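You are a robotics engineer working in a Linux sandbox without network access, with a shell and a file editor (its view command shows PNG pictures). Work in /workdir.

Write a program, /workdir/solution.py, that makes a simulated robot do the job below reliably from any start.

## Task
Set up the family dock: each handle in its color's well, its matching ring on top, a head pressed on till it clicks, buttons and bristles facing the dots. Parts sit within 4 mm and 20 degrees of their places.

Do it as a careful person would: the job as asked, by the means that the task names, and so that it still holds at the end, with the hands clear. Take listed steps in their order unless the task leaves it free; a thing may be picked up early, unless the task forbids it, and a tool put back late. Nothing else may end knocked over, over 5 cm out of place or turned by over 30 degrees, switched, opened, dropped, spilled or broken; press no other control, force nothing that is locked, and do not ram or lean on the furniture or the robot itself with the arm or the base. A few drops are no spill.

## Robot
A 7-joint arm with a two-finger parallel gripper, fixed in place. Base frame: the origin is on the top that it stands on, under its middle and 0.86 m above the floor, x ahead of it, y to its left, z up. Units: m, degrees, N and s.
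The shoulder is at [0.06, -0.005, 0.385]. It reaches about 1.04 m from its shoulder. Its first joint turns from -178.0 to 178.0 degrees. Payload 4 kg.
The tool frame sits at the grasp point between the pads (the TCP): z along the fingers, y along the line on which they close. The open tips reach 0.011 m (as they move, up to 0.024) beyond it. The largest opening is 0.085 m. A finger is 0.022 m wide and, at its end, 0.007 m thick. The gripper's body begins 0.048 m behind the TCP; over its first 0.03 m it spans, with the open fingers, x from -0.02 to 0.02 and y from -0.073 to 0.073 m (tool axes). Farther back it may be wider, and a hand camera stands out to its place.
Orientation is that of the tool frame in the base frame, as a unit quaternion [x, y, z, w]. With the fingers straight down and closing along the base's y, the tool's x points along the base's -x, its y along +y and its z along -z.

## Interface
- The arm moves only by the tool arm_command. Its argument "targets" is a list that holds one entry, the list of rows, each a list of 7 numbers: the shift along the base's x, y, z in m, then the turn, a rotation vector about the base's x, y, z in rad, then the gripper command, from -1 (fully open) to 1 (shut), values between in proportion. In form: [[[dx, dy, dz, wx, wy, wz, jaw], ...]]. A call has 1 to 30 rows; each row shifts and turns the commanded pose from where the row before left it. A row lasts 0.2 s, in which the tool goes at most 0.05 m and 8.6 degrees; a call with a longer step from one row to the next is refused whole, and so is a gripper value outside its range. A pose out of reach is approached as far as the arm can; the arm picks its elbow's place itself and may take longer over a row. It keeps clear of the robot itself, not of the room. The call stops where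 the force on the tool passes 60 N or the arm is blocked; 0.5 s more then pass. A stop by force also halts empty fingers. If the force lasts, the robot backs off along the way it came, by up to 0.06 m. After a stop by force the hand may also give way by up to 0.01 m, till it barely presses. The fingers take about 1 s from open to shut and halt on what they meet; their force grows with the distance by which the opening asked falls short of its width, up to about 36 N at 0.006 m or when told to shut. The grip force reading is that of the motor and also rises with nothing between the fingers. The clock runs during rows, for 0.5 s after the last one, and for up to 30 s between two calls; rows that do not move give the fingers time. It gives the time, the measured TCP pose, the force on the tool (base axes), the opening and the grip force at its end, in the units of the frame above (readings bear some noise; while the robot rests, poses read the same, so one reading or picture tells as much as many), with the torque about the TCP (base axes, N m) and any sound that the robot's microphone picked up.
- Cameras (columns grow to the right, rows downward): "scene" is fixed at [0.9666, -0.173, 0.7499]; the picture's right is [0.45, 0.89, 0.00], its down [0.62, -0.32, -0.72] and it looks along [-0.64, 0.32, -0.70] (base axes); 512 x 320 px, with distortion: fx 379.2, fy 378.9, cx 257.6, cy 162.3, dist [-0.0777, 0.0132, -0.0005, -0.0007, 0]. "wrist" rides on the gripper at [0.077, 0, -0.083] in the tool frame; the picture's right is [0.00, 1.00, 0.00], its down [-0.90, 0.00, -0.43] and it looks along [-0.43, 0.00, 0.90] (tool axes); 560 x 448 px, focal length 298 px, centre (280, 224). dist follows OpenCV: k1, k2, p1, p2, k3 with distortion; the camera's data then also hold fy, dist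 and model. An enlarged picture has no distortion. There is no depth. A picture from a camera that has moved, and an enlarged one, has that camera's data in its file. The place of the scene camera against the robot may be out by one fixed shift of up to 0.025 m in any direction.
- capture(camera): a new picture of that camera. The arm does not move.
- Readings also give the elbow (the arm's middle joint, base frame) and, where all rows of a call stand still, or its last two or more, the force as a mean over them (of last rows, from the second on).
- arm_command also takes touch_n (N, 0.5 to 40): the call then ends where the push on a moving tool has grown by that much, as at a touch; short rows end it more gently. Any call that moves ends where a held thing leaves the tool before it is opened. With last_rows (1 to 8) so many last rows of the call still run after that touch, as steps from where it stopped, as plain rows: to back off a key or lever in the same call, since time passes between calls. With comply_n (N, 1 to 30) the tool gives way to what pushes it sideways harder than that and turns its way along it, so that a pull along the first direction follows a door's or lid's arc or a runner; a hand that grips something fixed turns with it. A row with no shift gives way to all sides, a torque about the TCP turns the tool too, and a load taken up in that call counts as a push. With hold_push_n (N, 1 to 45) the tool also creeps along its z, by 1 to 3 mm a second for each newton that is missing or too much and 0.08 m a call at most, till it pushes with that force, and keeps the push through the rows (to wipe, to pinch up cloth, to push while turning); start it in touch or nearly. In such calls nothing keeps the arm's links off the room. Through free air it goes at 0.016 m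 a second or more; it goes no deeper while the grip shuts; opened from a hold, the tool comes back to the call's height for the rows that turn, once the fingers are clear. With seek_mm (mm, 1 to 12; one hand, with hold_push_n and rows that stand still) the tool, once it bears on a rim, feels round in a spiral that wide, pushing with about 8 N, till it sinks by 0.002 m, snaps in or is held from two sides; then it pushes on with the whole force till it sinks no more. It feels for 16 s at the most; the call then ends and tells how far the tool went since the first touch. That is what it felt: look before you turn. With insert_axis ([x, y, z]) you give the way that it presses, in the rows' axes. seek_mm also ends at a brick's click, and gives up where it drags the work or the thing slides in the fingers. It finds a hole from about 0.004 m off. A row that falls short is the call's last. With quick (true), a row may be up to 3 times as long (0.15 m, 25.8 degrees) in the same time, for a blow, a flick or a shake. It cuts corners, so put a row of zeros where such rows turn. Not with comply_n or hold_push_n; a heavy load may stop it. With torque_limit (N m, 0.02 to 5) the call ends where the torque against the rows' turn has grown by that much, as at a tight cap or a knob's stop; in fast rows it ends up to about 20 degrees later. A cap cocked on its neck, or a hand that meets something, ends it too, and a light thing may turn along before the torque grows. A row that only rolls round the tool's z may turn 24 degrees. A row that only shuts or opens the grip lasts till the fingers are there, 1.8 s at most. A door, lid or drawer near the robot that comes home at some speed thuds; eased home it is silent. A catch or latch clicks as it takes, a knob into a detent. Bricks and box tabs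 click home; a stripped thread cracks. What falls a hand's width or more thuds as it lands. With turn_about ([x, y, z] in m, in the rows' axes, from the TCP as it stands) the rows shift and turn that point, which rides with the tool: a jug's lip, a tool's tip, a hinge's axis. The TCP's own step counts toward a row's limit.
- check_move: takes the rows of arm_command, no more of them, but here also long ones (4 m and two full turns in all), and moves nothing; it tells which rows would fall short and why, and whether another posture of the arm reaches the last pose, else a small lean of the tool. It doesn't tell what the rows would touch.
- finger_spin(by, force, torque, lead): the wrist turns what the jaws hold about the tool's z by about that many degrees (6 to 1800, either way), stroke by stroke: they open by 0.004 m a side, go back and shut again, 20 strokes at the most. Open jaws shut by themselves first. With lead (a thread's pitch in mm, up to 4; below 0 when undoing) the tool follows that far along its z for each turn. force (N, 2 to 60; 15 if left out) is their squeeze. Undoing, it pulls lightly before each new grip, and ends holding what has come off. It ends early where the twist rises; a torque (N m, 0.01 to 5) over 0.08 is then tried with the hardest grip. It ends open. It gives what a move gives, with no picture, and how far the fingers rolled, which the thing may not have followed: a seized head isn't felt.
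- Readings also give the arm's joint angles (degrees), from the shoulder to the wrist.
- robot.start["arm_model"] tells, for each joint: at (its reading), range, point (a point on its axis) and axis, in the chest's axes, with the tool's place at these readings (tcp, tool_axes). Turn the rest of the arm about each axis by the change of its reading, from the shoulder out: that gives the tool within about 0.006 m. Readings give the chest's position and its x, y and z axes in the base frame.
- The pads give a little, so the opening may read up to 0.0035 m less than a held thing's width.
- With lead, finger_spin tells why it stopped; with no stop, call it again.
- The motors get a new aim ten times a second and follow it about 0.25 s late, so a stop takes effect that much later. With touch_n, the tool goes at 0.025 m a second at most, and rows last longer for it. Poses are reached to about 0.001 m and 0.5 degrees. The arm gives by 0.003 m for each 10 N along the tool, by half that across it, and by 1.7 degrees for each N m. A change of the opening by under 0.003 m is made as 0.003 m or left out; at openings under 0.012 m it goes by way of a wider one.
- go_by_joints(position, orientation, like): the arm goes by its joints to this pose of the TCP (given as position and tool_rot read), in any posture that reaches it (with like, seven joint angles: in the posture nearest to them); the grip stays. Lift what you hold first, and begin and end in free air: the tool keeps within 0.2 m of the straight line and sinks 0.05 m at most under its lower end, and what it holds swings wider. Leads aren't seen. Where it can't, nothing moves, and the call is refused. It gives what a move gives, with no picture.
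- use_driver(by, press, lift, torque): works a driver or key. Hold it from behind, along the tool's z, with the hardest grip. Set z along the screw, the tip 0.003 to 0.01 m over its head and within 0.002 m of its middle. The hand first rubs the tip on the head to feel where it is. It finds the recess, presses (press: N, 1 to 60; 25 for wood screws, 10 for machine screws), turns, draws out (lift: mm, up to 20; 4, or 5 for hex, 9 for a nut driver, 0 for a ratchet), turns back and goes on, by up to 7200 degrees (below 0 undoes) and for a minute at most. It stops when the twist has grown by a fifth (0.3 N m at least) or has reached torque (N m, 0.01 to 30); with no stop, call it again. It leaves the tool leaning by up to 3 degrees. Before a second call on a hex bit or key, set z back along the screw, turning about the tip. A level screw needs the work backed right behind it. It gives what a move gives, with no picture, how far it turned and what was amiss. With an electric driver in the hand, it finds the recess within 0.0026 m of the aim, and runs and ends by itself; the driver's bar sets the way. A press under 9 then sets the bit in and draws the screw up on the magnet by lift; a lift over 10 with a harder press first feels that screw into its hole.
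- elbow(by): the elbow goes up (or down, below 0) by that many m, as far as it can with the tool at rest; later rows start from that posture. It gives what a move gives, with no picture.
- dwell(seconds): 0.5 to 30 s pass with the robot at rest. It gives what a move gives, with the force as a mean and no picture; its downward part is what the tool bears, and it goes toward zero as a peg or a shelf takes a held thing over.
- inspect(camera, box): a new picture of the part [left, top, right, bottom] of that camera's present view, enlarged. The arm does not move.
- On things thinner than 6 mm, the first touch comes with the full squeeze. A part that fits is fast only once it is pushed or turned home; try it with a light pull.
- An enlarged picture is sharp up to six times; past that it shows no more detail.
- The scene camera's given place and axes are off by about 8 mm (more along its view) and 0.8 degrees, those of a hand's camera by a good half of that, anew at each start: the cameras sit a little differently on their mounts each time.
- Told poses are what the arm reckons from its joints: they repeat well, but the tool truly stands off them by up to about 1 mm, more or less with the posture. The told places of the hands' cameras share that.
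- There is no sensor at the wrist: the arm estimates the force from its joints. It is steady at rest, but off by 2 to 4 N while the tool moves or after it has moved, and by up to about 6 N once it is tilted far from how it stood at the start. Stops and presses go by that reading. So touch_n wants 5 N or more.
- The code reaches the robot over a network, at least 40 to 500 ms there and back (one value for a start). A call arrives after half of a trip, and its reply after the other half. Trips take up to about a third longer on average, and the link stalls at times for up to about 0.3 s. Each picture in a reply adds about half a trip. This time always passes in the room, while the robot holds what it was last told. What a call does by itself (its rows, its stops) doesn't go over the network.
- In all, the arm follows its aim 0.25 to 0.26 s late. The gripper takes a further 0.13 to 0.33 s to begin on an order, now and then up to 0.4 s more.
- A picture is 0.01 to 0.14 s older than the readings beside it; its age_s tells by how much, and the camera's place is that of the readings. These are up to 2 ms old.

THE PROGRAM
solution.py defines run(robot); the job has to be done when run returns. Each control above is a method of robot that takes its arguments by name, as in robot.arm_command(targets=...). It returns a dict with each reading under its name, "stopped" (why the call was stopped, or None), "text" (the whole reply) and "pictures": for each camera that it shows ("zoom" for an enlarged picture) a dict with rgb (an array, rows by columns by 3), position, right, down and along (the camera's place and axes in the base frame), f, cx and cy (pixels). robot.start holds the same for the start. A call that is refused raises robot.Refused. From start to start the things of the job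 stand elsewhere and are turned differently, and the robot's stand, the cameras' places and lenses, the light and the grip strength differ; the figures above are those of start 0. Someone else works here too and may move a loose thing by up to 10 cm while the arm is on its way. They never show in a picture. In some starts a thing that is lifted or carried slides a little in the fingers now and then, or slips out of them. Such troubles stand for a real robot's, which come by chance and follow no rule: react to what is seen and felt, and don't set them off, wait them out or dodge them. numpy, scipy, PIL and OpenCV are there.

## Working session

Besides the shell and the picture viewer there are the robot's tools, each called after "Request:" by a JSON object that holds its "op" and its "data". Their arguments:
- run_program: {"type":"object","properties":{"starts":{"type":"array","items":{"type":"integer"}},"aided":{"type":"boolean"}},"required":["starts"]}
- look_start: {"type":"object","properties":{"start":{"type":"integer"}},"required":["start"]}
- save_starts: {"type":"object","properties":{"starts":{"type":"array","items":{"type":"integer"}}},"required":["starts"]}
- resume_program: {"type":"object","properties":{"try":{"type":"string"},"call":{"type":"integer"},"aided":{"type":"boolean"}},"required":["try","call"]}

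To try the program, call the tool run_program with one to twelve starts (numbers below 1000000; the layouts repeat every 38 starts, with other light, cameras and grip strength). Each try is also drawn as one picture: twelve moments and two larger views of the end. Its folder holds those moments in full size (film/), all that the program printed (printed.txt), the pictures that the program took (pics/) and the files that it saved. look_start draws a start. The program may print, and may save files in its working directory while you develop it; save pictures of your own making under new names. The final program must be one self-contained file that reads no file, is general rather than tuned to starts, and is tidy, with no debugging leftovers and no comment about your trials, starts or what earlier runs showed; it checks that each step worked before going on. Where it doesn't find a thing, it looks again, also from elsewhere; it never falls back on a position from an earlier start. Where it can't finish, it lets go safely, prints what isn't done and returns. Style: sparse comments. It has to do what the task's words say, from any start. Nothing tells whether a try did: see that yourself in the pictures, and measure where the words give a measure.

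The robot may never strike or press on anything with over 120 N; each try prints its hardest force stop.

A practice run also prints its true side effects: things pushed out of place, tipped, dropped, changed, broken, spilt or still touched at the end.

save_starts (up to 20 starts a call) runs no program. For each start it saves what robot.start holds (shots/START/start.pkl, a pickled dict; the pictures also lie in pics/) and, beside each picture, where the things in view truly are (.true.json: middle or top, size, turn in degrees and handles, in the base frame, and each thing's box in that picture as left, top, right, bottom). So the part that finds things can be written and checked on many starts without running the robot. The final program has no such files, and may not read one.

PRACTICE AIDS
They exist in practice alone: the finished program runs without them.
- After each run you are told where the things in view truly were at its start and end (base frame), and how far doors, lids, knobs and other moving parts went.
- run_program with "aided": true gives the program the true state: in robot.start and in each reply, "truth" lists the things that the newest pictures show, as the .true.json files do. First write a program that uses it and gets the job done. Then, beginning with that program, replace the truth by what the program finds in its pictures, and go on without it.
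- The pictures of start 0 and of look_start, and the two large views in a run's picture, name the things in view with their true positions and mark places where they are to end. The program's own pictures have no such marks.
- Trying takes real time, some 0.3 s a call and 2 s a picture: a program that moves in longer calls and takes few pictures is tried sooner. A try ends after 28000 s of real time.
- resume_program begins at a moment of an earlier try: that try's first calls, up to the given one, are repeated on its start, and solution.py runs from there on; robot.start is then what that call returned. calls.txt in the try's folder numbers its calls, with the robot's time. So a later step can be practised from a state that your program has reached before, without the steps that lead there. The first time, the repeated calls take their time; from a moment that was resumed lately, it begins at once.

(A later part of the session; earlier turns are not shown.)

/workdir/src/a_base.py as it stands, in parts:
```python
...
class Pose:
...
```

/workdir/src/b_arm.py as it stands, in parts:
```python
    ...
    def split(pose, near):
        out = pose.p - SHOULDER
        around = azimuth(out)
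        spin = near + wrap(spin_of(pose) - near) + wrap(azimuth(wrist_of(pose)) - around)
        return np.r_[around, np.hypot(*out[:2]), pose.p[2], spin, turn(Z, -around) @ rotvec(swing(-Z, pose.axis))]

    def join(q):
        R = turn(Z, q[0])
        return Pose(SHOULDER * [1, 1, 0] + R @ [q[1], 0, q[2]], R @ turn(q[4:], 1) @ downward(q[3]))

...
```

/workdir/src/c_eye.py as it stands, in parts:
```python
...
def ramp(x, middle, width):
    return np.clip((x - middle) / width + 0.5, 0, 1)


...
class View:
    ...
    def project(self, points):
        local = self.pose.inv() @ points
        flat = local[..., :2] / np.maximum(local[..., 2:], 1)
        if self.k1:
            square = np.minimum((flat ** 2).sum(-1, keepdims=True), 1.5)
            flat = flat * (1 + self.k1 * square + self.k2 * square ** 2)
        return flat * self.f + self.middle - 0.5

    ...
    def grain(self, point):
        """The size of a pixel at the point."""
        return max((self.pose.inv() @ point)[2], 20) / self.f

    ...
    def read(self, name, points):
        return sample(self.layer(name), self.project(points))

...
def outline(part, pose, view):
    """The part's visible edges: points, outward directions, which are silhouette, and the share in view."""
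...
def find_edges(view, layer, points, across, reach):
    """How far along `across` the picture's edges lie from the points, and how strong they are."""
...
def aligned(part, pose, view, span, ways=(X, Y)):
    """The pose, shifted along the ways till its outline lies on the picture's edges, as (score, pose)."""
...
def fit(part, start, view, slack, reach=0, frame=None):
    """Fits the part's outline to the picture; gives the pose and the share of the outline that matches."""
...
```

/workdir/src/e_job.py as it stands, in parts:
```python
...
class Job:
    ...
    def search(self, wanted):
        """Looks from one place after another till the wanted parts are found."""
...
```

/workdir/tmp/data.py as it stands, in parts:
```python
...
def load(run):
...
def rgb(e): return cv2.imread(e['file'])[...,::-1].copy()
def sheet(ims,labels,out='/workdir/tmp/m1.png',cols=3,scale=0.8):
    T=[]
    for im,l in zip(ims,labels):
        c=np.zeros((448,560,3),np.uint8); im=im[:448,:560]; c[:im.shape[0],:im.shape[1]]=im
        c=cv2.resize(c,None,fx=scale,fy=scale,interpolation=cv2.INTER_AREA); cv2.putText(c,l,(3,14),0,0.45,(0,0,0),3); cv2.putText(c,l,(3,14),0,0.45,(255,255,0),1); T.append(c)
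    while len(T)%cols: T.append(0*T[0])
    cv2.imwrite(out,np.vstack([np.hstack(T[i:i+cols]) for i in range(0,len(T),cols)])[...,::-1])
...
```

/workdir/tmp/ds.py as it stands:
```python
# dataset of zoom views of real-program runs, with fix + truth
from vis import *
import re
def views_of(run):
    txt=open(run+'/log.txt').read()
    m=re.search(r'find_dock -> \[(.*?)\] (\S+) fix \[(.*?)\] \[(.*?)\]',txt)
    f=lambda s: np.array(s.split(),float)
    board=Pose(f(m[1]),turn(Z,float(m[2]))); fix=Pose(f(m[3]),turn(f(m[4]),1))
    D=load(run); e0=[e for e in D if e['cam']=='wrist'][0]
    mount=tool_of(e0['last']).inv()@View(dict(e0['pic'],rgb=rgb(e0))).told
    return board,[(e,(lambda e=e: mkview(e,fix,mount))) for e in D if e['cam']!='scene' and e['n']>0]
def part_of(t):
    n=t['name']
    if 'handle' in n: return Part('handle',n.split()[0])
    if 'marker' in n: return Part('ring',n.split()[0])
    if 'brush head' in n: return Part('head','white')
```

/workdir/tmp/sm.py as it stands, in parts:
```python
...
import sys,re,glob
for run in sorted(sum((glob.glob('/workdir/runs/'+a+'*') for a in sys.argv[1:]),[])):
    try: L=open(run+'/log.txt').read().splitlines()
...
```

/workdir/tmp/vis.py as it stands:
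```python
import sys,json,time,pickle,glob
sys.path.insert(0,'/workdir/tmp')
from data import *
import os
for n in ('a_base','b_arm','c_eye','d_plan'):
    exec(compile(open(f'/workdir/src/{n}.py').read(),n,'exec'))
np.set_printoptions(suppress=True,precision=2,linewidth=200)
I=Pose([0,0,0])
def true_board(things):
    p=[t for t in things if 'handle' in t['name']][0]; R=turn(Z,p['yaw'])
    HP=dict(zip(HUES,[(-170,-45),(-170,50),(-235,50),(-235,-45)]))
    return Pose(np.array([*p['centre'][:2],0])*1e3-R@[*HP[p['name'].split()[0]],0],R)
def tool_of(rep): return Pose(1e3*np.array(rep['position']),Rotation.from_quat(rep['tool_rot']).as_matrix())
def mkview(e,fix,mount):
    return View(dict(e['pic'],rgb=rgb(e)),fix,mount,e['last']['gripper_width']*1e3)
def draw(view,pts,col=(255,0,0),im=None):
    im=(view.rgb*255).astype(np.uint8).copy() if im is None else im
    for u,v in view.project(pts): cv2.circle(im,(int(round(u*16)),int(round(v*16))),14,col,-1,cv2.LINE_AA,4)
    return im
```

View /workdir/tmp/m1.png

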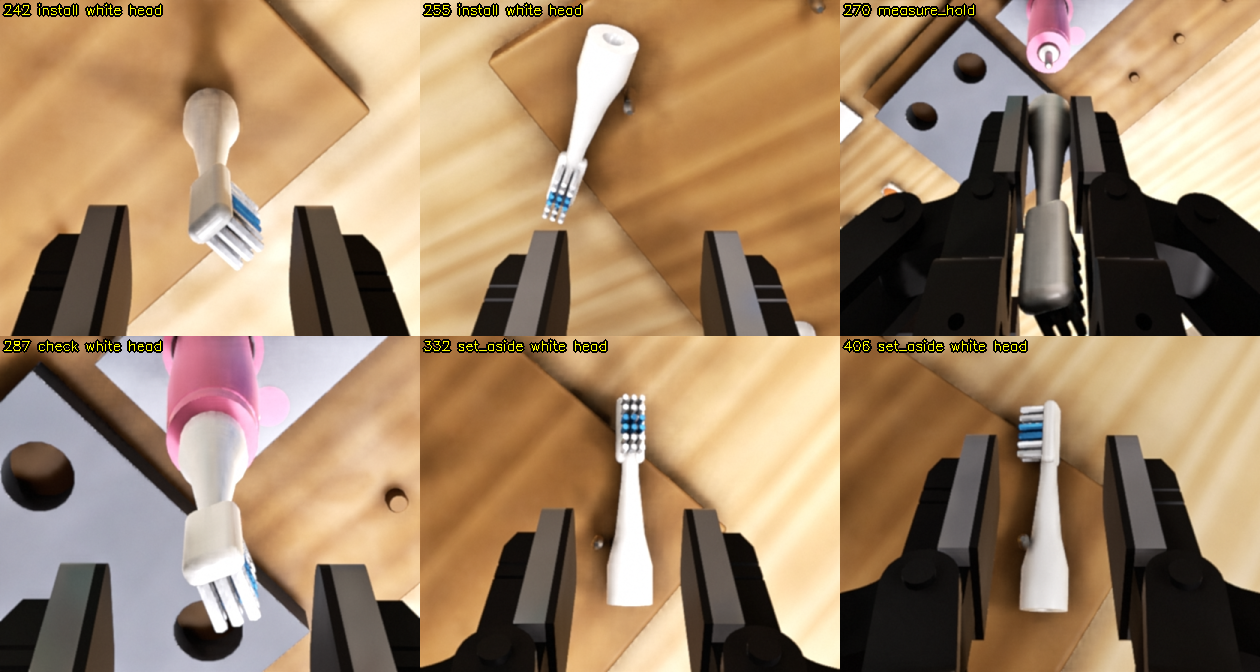

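```bash
cd /workdir && cat > tmp/g1.py <<'EOF'
from ds import *
import re
board,V=views_of('runs/015_start12'); V={e['n']:(e,mk) for e,mk in V}
ims=[];labs=[]
for n in (255,328):
    v=V[n][1](); im=draw(v,board@np.array([(235,-66,z) for z in (12,17,22,27,32)])); u=v.project(board@np.array([235,-66,20.])).astype(int)
    im=np.pad(im,((60,60),(70,70),(0,0)))[u[1]+4:u[1]+116,u[0]:u[0]+140]; ims.append(cv2.resize(im,None,fx=4,fy=4)); labs.append(str(n))
for n in (524,528,547,512):
    ims.append(rgb(V[n][0])); labs.append(str(n))
sheet(ims,labs,cols=3,scale=.75)
for run in sorted(glob.glob('runs/01[45]_*')):
    L=open(run+'/log.txt').read().splitlines(); o=[]
    for i,l in enumerate(L):
        m=re.search(r'approach -> cost (\d+) yaw (\S+) lean (\S+) open 30',l)
        if m:
            t=re.search(r'in_hand.*true d\[.*\] (t\d+ y\S+)',' '.join(L[i+3:i+5])); o.append(f"c{m[1]} y{m[2]} l{m[3]} {L[i+2].split()[-1]} {t and t[1]}")
    print(run[5:],' | '.join(o))
EOF
python3 tmp/g1.py
```

```text
014_start0 c0 y-77 l0 w15.6 t0 y2 | c1 y-47 l0 w16.0 t2 y2 | c1 y-45 l0 w16.3 t2 y1
014_start3 c1 y-49 l0 w16.1 t2 y7 | c1 y-49 l0 w16.1 t2 y6 | c5 y-49 l8 w16.1 t2 y5
015_start0 c1 y-45 l0 w16.3 t2 y1 | c1 y-45 l0 w16.3 t2 y2 | c1 y-45 l0 w16.3 t2 y1 | c7 y45 l0 w16.3 t2 y-1
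015_start12 c1 y-45 l0 w16.4 t2 y-0 | c9 y43 l8 w16.4 None | c12 y43 l8 w16.4 t1 y-24 | c13 y43 l15 w16.4 t2 y2 | c4 y-23 l0 w16.4 None
015_start22 c1 y-47 l0 w16.1 t2 y3 | c1 y-47 l0 w16.3 t2 y2 | c8 y-62 l8 w15.1 t0 y3 | c5 y-47 l8 w16.1 t2 y2
015_start9 c1 y-47 l0 w16.0 t2 y4 | c1 y-47 l0 w16.0 t2 y5 | c8 y-62 l8 w15.2 t0 y3 | c9 y43 l8 w16.4 t2 y0
```

View /workdir/tmp/m1.png

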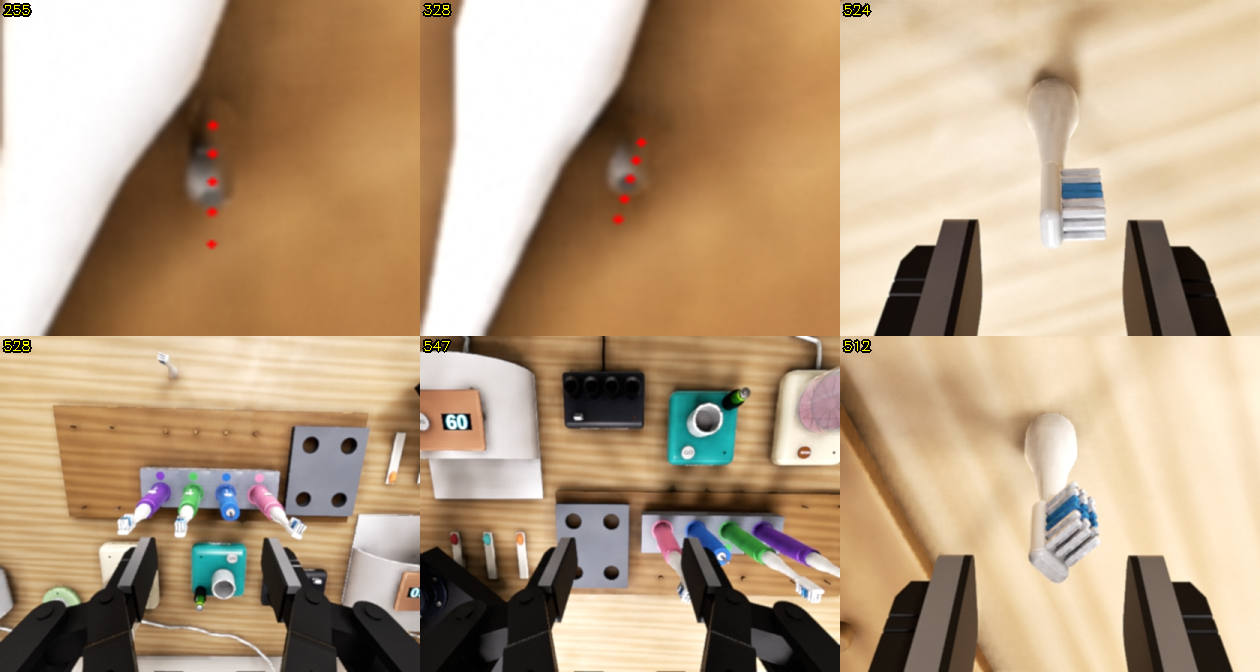

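```bash
cd /workdir && cat > tmp/pics.py <<'EOF'
# pics.py cols scale run:n,n run:n ...
import sys
from data import *
ims=[];labs=[]
for a in sys.argv[3:]:
    r,ns=a.split(':'); D=load('/workdir/runs/'+r.replace('/','_start'))
    for n in ns.split(','):
        for e in D:
            if str(e['n'])==n and e['cam']!='scene': ims.append(rgb(e)); labs.append(f"{r} {n} {e['tag']}")
sheet(ims,labs,cols=int(sys.argv[1]),scale=float(sys.argv[2]))
EOF
cat > tmp/ll.sh <<'EOF'
#!/bin/sh
# ll.sh run/start a b
awk -v a=$2 -v b=$3 '$1+0>=a && $1+0<=b' /workdir/runs/$(echo $1 | sed 's,/,_start,')/log.txt | grep -v -E "^[0-9]+ +(let_go|search \[|measure_hold|sight_seat|check )" | sed 's/  */ /g; s/\[ /[/g' | cut -c1-${4:-150}
EOF
chmod +x tmp/ll.sh; python3 tmp/pics.py 3 0.7 015/9:108,121,127,172 015/22:65 015/0:23; tmp/ll.sh 015/9 105 123; tmp/ll.sh 015/9 169 186
```

```text
105 upright_fit purple handle q0.92 d[0.1 0.6 0.9] c[84.7 40.1 94.9] t0 y0 | true d[0.2 0.9 -1.9] t0 y2
105 facing -2
105 judge -> None
105 set_aside pink ring
108 identify pink ring q1.00 c[-219.6 -111.4 11.2] t90 y10 | true d[-0.2 0.9 -2.3] t90 y10
108 approach -> cost 40 yaw 10 lean 8 open 18.0 at [0. 0. 29.5] q[63. 36. -16. 134. 25. 21. -46.]
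110 lower -> 0.1 side [0.1 0.6] F[-0.4 1.1 1.3] w18.0
111 grip -> 0 w8.0
112 set_down
115 in_hand pink ring q1.00 d[-0.7 0.1 1.5] a2.3 c[61. -160.4 55.5] t54 y94 | true d[-0.5 0.5 -0.6] t55 y44
117 lower -> 0.3 side [-0.2 0.2] F[-1.6 0.5 1.3] w8.0
118 grip -> 18.0 w18.4
121 identify pink ring q0.47 c[3.3 -158.8 4. ] t0 y0 | true d[-0.8 -0.1 -1.1] t180 y150
123 unwind P[0.2 12.8 375.4]
169 upright_fit blue ring q0.92 d[0.4 1.4 -0.2] c[-26.7 40.7 143.8] t0 y0 | true d[-0.2 -0. -0.9] t180 y-156
169 judge -> None
169 install green ring 2
172 identify green ring q0.88 c[-173.9 113.4 4. ] t0 y-0 | true d[-0.4 0.2 -1.1] t0 y-39
172 approach -> cost 4 yaw 90 lean 0 open 32.0 at [-6. 0. 21.5] q[76. 50. -34. 106. 44. 38. -2.]
174 lower -> 0.6 side [0.1 -0. ] F[-2.3 0.6 1.1] w31.6
175 grip -> 0 w0.0
175 !! Trouble the green ring does not sit right in the fingers
176 grip -> 0 w0.0
177 grip -> 32.0 w32.0
184 identify green ring q0.94 c[-219.3 152.5 4. ] t0 y0 | true d[-1.1 -0.2 -1.1] t0 y-44
185 identify purple ring q0.96 c[129.6 -89.2 16. ] t0 y0 | true d[0.4 1.2 -1.1] t0 y35
186 identify white head q1.00 c[235.7 77.9 49.5] t0 y-0 | true d[-1.1 -0.7 -0.6] t0 y0
186 facing 0
```

View /workdir/tmp/m1.png

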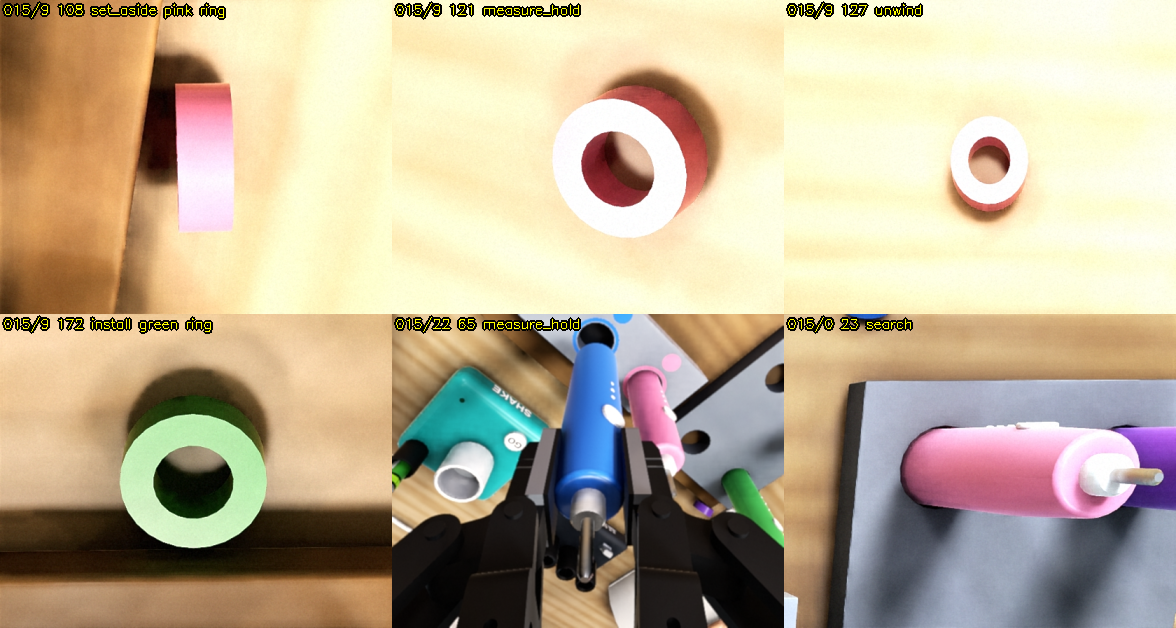

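```bash
cd /workdir && cat > tmp/g2.py <<'EOF'
from ds import *
ims=[];labs=[]
for run,n,name in (('015_start0',23,'pink brush'),('015_start22',65,'blue brush'),('015_start9',98,'purple brush'),('015_start9',121,'pink marker'),('015_start12',524,'head'),('015_start0',337,'green marker')):
    board,V=views_of('runs/'+run); e,mk={e['n']:(e,mk) for e,mk in V}[n]; v=mk()
    t=min((t for t in e['truth'] if name in t['name']),key=lambda t:np.linalg.norm(v.project(np.array(t['centre'])*1e3)-v.size/2)); p=part_of(t)
    pose=Pose(np.array(t['centre'])*1e3-p.length/2*Z)
    pose,q=fit(p,aligned(p,pose,v,4)[1],v,np.r_[2,2,1,.5,.5,.5])
    pts,ac,rim,share=outline(p,pose,v); fine=max(.5,1.5*v.grain(pose@(p.length/2*Z)))
    off,st=find_edges(v,'tones',pts,ac,fine); sharp=ramp(st,.05,.04)*ramp(-abs(off),-.6*fine,.4*fine)
    w=v.read(p.colour,pts[rim]-2*fine*ac[rim])
    im=draw(v,pts[sharp<.5]); im=draw(v,pts[sharp>=.5],(0,0,0),im); ims.append(im); labs.append(f'q{q:.2f} sh{sharp.mean():.2f} rim{sharp[rim].mean():.2f} tint{w.mean():.2f} share{share:.2f}')
sheet(ims,labs,cols=3,scale=.8)
EOF
python3 tmp/g2.py
```

```text
(no output)
```

View /workdir/tmp/m1.png

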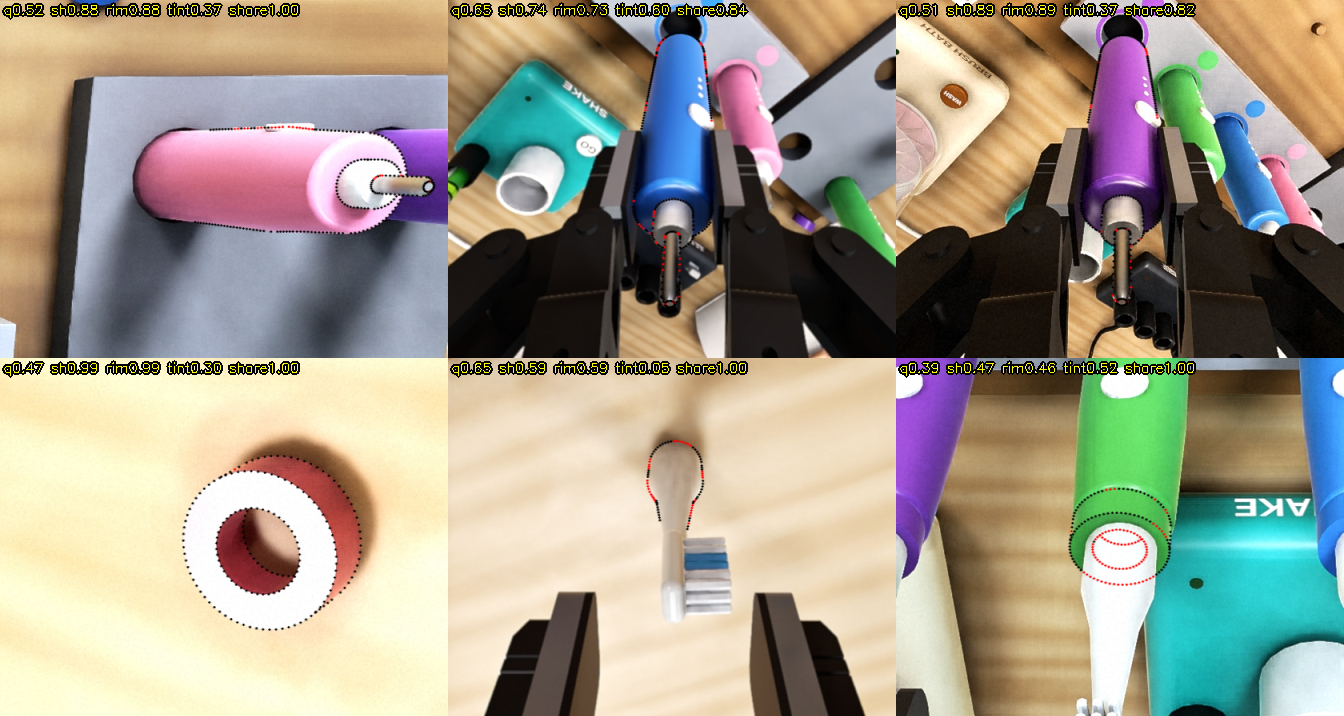

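```bash
cd /workdir && ls && cat build.sh && wc -l src/* && cat src/a_base.py src/b_arm.py
```

```text
build.sh
ex1.py
ex2.py
lib0.py
mont.py
pics
runs
shots
solution.py
src
start0
tmp
#!/bin/sh
# usage: build.sh [dev]
cd /workdir
{ cat src/a_base.py; echo; echo; cat src/b_arm.py src/c_eye.py; echo; echo; cat src/d_plan.py src/e_job.py; } | python3 -c "
import sys,re
s=sys.stdin.read(); sys.stdout.write(re.sub(r'\n{4,}','\n\n\n',s).rstrip()+'\n')" > solution.py
if [ "$1" = dev ]; then { echo; cat src/spy.py src/dev.py; } >> solution.py; fi
python3 -c "import ast;ast.parse(open('solution.py').read())" && wc -l solution.py
  159 src/a_base.py
  189 src/b_arm.py
  496 src/c_eye.py
  181 src/d_plan.py
   73 src/dev.py
  479 src/e_job.py
   27 src/spy.py
  201 src/stub.py
 1805 total
"""Sets up the family dock: handles into their wells, rings onto the handles, heads pressed on.

Lengths are in mm and angles in degrees. The board's frame has x along the dock and -y towards the dots.
"""
import collections
import copy
import functools
import itertools

import cv2
import numpy as np
from scipy.optimize import linear_sum_assignment
from scipy.spatial.transform import Rotation

X, Y, Z = np.eye(3)

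BOARD_TOP, TRAY_TOP, DOCK_TOP, WELL_FLOOR = 12.0, 30.0, 44.0, 22.0
LEVELS = np.array([0, BOARD_TOP, WELL_FLOOR, TRAY_TOP, DOCK_TOP])
WELLS = np.array([[x, 40.0, DOCK_TOP] for x in (-84, -28, 28, 84)])
DOTS = WELLS - 29.05 * Y
RIM_RADIUS, BORE_RADIUS, DOT_RADIUS = 18.0, 14.5, 7.38

# Outlines of the parts as (height over the foot, radius).
PROFILES = {
    'handle': np.array([(0, 0), (0, 13.5), (81, 13.5), (92, 12.7), (116.5, 11.6), (118, 10.3), (118, 5.5),
                        (125, 5.5), (126, 4.8), (126, 2), (142.3, 2), (144, 1.1), (144, 0)], float),
    'ring': np.array([(0, 6.1), (0, 11.2), (8, 11.2), (8, 6.1), (0, 6.1)], float),
    'head': np.array([(0, 0), (0, 8), (13, 8), (24, 5.2), (44, 3.1), (75, 2.5), (75, 0)], float),
}
SEATS = {'handle': WELL_FLOOR, 'ring': WELL_FLOOR + 118, 'head': WELL_FLOOR + 126}

# What the hand keeps off, in the board's frame: x, y, half length, half width, rounding, top, slack.
FIXTURES = np.array([
    (0, 0, 2000, 2000, 0, 0, 3),
    (0, 0, 270, 100, 0, BOARD_TOP, 3),
    (-202.5, 2.5, 65.5, 80.5, 0, TRAY_TOP, 2),
    (0, 32.7, 118, 33, 0, DOCK_TOP, 2),
    *[(x, -67, 0, 0, 5, 22, 2) for x in (-80, -30, 20, 70)],
    (-390, 200, 96, 115, 0, 15, 2),
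    (-390, 250, 96, 115, 0, 90, 0),
    (-180, 250, 71, 50, 0, 52, 0),
    (-20, 205, 60, 65, 0, 64, 0),
    (16, 241, 0, 0, 14, 88, 0),
    (160, 220, 60, 80, 0, 43, 0),
    (152, 228, 0, 0, 53, 150, 0),
    (455, 240, 50, 60, 0, 300, 0),
    (490, -35, 0, 0, 43, 90, 0),
    (0, 700, 2000, 460, 0, 2000, 0),
], float)
# The robot's own plate and post, as boxes in the base frame.
STAND = np.array([[(-90, -130, -50), (130, 217, 105)], [(-95, 130, -50), (-15, 210, 2000)]])


class Trouble(Exception):
    """A step did not come out as it should."""


def unit(v):
    return v / (np.linalg.norm(v, axis=-1, keepdims=True) + 1e-12)


def turn(axis, degrees):
    return Rotation.from_rotvec(np.asarray(axis, float) * degrees, degrees=True).as_matrix()


def rotvec(R):
    return Rotation.from_matrix(R).as_rotvec(degrees=True)


def angle(a, b):
    return np.degrees(np.arccos(np.clip(unit(a) @ unit(b), -1, 1)))


def azimuth(v):
    return np.degrees(np.arctan2(v[1], v[0]))


def wrap(degrees):
    return (degrees + 180) % 360 - 180


def swing(a, b):
    """The shortest rotation that takes direction a to b."""
    return turn(unit(np.cross(a, b)), angle(a, b))


def downward(yaw, pitch=0.0):
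    """Fingers down with the camera towards yaw; pitch swings the fingers towards the camera's side."""
    return turn(Z, yaw) @ turn(X, 180) @ turn(Y, pitch)


class Pose:
    def __init__(self, p, R=None):
        self.p = np.array(p, float)
        self.R = np.eye(3) if R is None else R

    def __matmul__(self, other):
        if isinstance(other, Pose):
            return Pose(self @ other.p, self.R @ other.R)
        return np.asarray(other) @ self.R.T + self.p

    def __add__(self, shift):
        return Pose(self.p + shift, self.R)

    def inv(self):
        return Pose(-self.p @ self.R, self.R.T)

    @property
    def axis(self):
        return self.R[:, 2]


RING_FLIP = Pose(8 * Z, turn(X, 180))


class Part:
    """A handle, ring or head. Its pose has the foot as origin, z along its axis and -y as its face."""

    def __init__(self, kind, colour, pose=None):
        self.kind, self.colour = kind, colour
        self.profile = PROFILES[kind]
        self.length, self.radius = self.profile.max(0)
        self.shown = (0, self.length)
        self.pose, self.faced, self.well, self.flaw, self.failed_grasps = pose, False, None, None, []

    def __str__(self):
        return f'{self.colour} {self.kind}'

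    @property
    def centre(self):
        return self.pose @ (self.length / 2 * Z)

    @property
    def tilt(self):
        return angle(self.pose.axis, Z)

    def forget(self):
        self.pose, self.faced, self.well, self.flaw = None, False, None, None

    def distance_to(self, point):
        return np.linalg.norm((np.linspace(*self.ends(self.pose), 12) - point)[:, :2], axis=1).min()

    def radius_at(self, height):
        return np.interp(height, *self.profile[1:3 if self.kind == 'ring' else -1].T, left=0, right=0)

    def ends(self, pose):
        return pose @ np.outer(self.shown, Z)

    def lowest(self, pose):
        heights, radii = self.profile.T
        return pose.p[2] + (heights * pose.axis[2] - radii * np.hypot(*pose.axis[:2])).min()

    def section(self, low, high, colour):
        """The part as far as it shows between two heights."""
        piece = copy.copy(self)
        piece.shown, piece.colour = (low, high), colour
        return piece


# ---------------------------------------------------------------- the arm

SHOULDER = np.array([60.0, 0.0, 385.0])
UPPER_ARM, FOREARM, WRIST_TO_TCP = 420.8, 314.3, 309.5
TOUCH = 'changed by as much as was asked'
HAND_BODY = np.array([(-20, -14, -95, 20, 14, -62), (-38, -25, -140, 38, 25, -82), (-27, -45, -140, 27, 45, -82),
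                      (-56, -18, -128, -30, 18, -82), (62, -15, -124, 106, 15, -80), (36, -15, -132, 62, 15, -108),
                      (36, -52, -178, 82, 52, -126), (-46, -46, -370, 46, 46, -140)]).reshape(-1, 2, 3)


def tip_reach(opening):
    return np.sqrt(57.5 ** 2 - (opening / 2 - 5.5) ** 2) - 33


def finger_boxes(opening):
    """Both fingers as boxes (low corner, high corner) in the tool's frame."""
    w, e = opening / 2, tip_reach(opening)
    one = np.array([(-11, w, e - 38, 11, w + 7.5, e), (-11.5, w + 3, e - 40, 11.5, w + 13, e - 8),
                    (-14.5, w, e - 52, 14.5, w + 33, e - 34), (-20, w, -50, 20, w + 20, e - 38),
                    (-10, w, -50, 10, w + 42, e - 50), (-20, 12, -95, 20, 73, -50)]).reshape(-1, 2, 3)
    return np.sort(np.concatenate([one, one * [1, -1, 1]]), axis=1)


@functools.cache
def hand_points(opening, shut):
    """Points on the open hand, as far forward as its fingers get in shutting."""
    points = []
    for low, high in [*finger_boxes(opening), *HAND_BODY]:
        step = 7 if high[2] > -60 else 12 if high[2] > -135 else 30
        grid = np.array(list(itertools.product(*[np.linspace(a, b, int((b - a) / step) + 2)
                                                 for a, b in zip(low, high)])))
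        rim = (np.isclose(grid, low) | np.isclose(grid, high)).sum(1) >= 2
        points.append(grid[rim | np.isclose(grid[:, 2], high[2])])
    return np.vstack(points) + (tip_reach(shut) - tip_reach(opening)) * Z


def wrist_of(pose):
    return pose.p - WRIST_TO_TCP * pose.axis - SHOULDER


def spin_of(pose):
    """The hand's turn from camera-outward; the last joint ends near 180."""
    return wrap(azimuth(swing(pose.axis, -Z) @ pose.R[:, 0]) - azimuth(wrist_of(pose)))


def posture(pose):
    """The span from shoulder to wrist and the wrist's twist, bend and roll, with the elbow up."""
    wrist = wrist_of(pose)
    span, hinge = np.linalg.norm(wrist), unit(np.cross(Z, wrist))
    dip = np.degrees(np.arccos(np.clip((span ** 2 + FOREARM ** 2 - UPPER_ARM ** 2) / (2 * span * FOREARM), -1, 1)))
    forearm = unit(turn(hinge, dip) @ wrist)
    R = np.array([np.cross(hinge, forearm), hinge, forearm]) @ pose.R
    side = np.copysign(1, R[0, 2])
    return span, -azimuth(side * R[:, 2]), side * angle(R[:, 2], Z), azimuth(side * R[2])


def strain(pose):
    """Grows as the arm nears its limits; infinite past them."""
    span, twist, bend, roll = posture(pose)
    roomy = 275 < span <= 722 and np.hypot(*wrist_of(pose)[:2]) > 170
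    if not roomy or abs(bend) > 106 or max(abs(roll), abs(spin_of(pose))) > 152:
        return np.inf
    return max(0, 300 - span) / 5 + max(0, abs(twist) - 45) / 10


def within_reach(pose):
    """The pose, drawn in towards the base if the arm is too short for it."""
    while np.hypot(*wrist_of(pose)[:2]) > 200:
        span, _, bend, _ = posture(pose)
        if span <= 722 and bend <= 106:
            break
        pose = pose + -4 * unit(wrist_of(pose) * [1, 1, 0])
    return pose


def between(a, b, t):
    return Pose(a.p + (b.p - a.p) * t, turn(rotvec(b.R @ a.R.T), t) @ a.R)


def degrees_apart(a, b):
    return np.linalg.norm(rotvec(b.R @ a.R.T))


def line(a, b, step=40.0):
    n = int(max(np.linalg.norm(b.p - a.p) / step, degrees_apart(a, b) / 8)) + 1
    return [between(a, b, t) for t in np.arange(1, n + 1) / n]


def sweep(a, b, roll):
    """A way from a to b that goes round the base and never turns the wrist through its end."""
    def split(pose, near):
        out = pose.p - SHOULDER
        around = azimuth(out)
        spin = near + wrap(spin_of(pose) - near) + wrap(azimuth(wrist_of(pose)) - around)
        return np.r_[around, np.hypot(*out[:2]), pose.p[2], spin, turn(Z, -around) @ rotvec(swing(-Z, pose.axis))]

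    def join(q):
        R = turn(Z, q[0])
        return Pose(SHOULDER * [1, 1, 0] + R @ [q[1], 0, q[2]], R @ turn(q[4:], 1) @ downward(q[3]))

    q = split(a, roll)
    d = split(b, 0) - q
    length = np.linalg.norm([np.radians(d[0]) * max(q[1], q[1] + d[1]), d[1], d[2]])
    n = int(max(length / 40, (abs(d[0] + d[3]) + np.linalg.norm(d[4:])) / 7.5, abs(d[0]) / 6)) + 1
    return [join(q + d * t) for t in np.arange(1, n + 1) / n]


class Arm:
    """Moves the arm. `pose` is the measured pose of the tool and `aim` the commanded one."""

    def __init__(self, robot):
        self.robot = robot
        self._read(robot.start)
        self.aim, self.opening, self.heard = self.pose, self.width, ''

    def _read(self, reply):
        self.pose = Pose(1e3 * np.array(reply['position']), Rotation.from_quat(reply['tool_rot']).as_matrix())
        self.width = 1e3 * reply['gripper_width']
        self.force = np.array(reply['wrist_force'])
        self.joints = np.array(reply['joint angles'])

    def _rows(self, path):
        jaw = float(np.clip(1 - 2 * self.opening / 85.3, -1, 1))
        return [[*((b.p - a.p) / 1e3).tolist(), *np.radians(rotvec(b.R @ a.R.T)).tolist(), jaw]
                for a, b in zip([self.aim] + path, path)]

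    def follow(self, path, **options):
        """Runs through the poses; gives why it stopped short, or None."""
        self.heard = ''
        for i in range(0, len(path), 30):
            piece = path[i:i + 30]
            reply = self.robot.arm_command(targets=[self._rows(piece)], **options)
            self._read(reply)
            self.heard += str(reply.get('heard', ''))
            stop = reply['stopped'] or next((key for key in reply if 'as far as the arm can' in key), None)
            if stop:
                way = unit(piece[-1].p - self.aim.p)
                self.aim = self.aim + way * (way @ (self.pose.p - self.aim.p)) if TOUCH in stop else self.pose
                return stop
            self.aim = piece[-1]
        return None

    def move(self, *goals, step=40.0):
        path = [pose for a, b in zip([self.aim, *goals], goals) for pose in line(a, b, step)]
        stop = self.follow(path + path[-1:])
        if stop:
            raise Trouble(f'the arm was stopped ({stop})')

    def lower(self, height, touch=10):
        """Goes straight down to the height or till it touches; gives how far above that it ended."""
        stop = self.follow(line(self.aim, self.aim + (height - self.aim.p[2]) * Z, 5), touch_n=touch)
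        if stop and TOUCH not in stop:
            raise Trouble(f'the arm was stopped ({stop})')
        return self.pose.p[2] - height

    def rise(self, by):
        """Goes up by so much, as straight as the arm's length allows."""
        self.move(*map(within_reach, line(self.aim, self.aim + by * Z, 16)))

    def grip(self, opening):
        self.opening = opening
        self.follow([self.aim])

    def can_follow(self, path):
        coarse = path[::-(len(path) // 30 + 1)][::-1]
        return 'would fall short' not in self.robot.check_move(targets=[self._rows(coarse)])

    def unwind(self, pose):
        """Goes to the pose by the joints, elbow up."""
        like = [azimuth(wrist_of(pose)), 45, 0, 70, *posture(pose)[1:]]
        self._read(self.robot.go_by_joints(position=(pose.p / 1e3).tolist(), like=[float(q) for q in like],
                                           orientation=Rotation.from_matrix(pose.R).as_quat().tolist()))
        self.aim = self.pose

    def travel(self, goal, level):
        """Rises to the level, crosses over and comes down to the goal."""
        up, over = (within_reach(pose + max(level - pose.p[2], 0) * Z) for pose in (self.aim, goal))
        path = line(self.aim, up) + [up] + sweep(up, over, self.joints[6]) + [over] + line(over, goal) + [goal]
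        if not self.can_follow(path):
            self.move(within_reach(up + 50 * Z))
            self.unwind(within_reach(over + 50 * Z))
            path = line(self.aim, over) + line(over, goal) + [goal]
        stop = self.follow(path)
        miss = np.linalg.norm(self.pose.p - self.aim.p)
        self.aim = between(self.aim, self.pose, 1 if miss > 2 else 0.3)
        if stop or miss > 6:
            raise Trouble(f'the arm did not arrive ({stop})')
```

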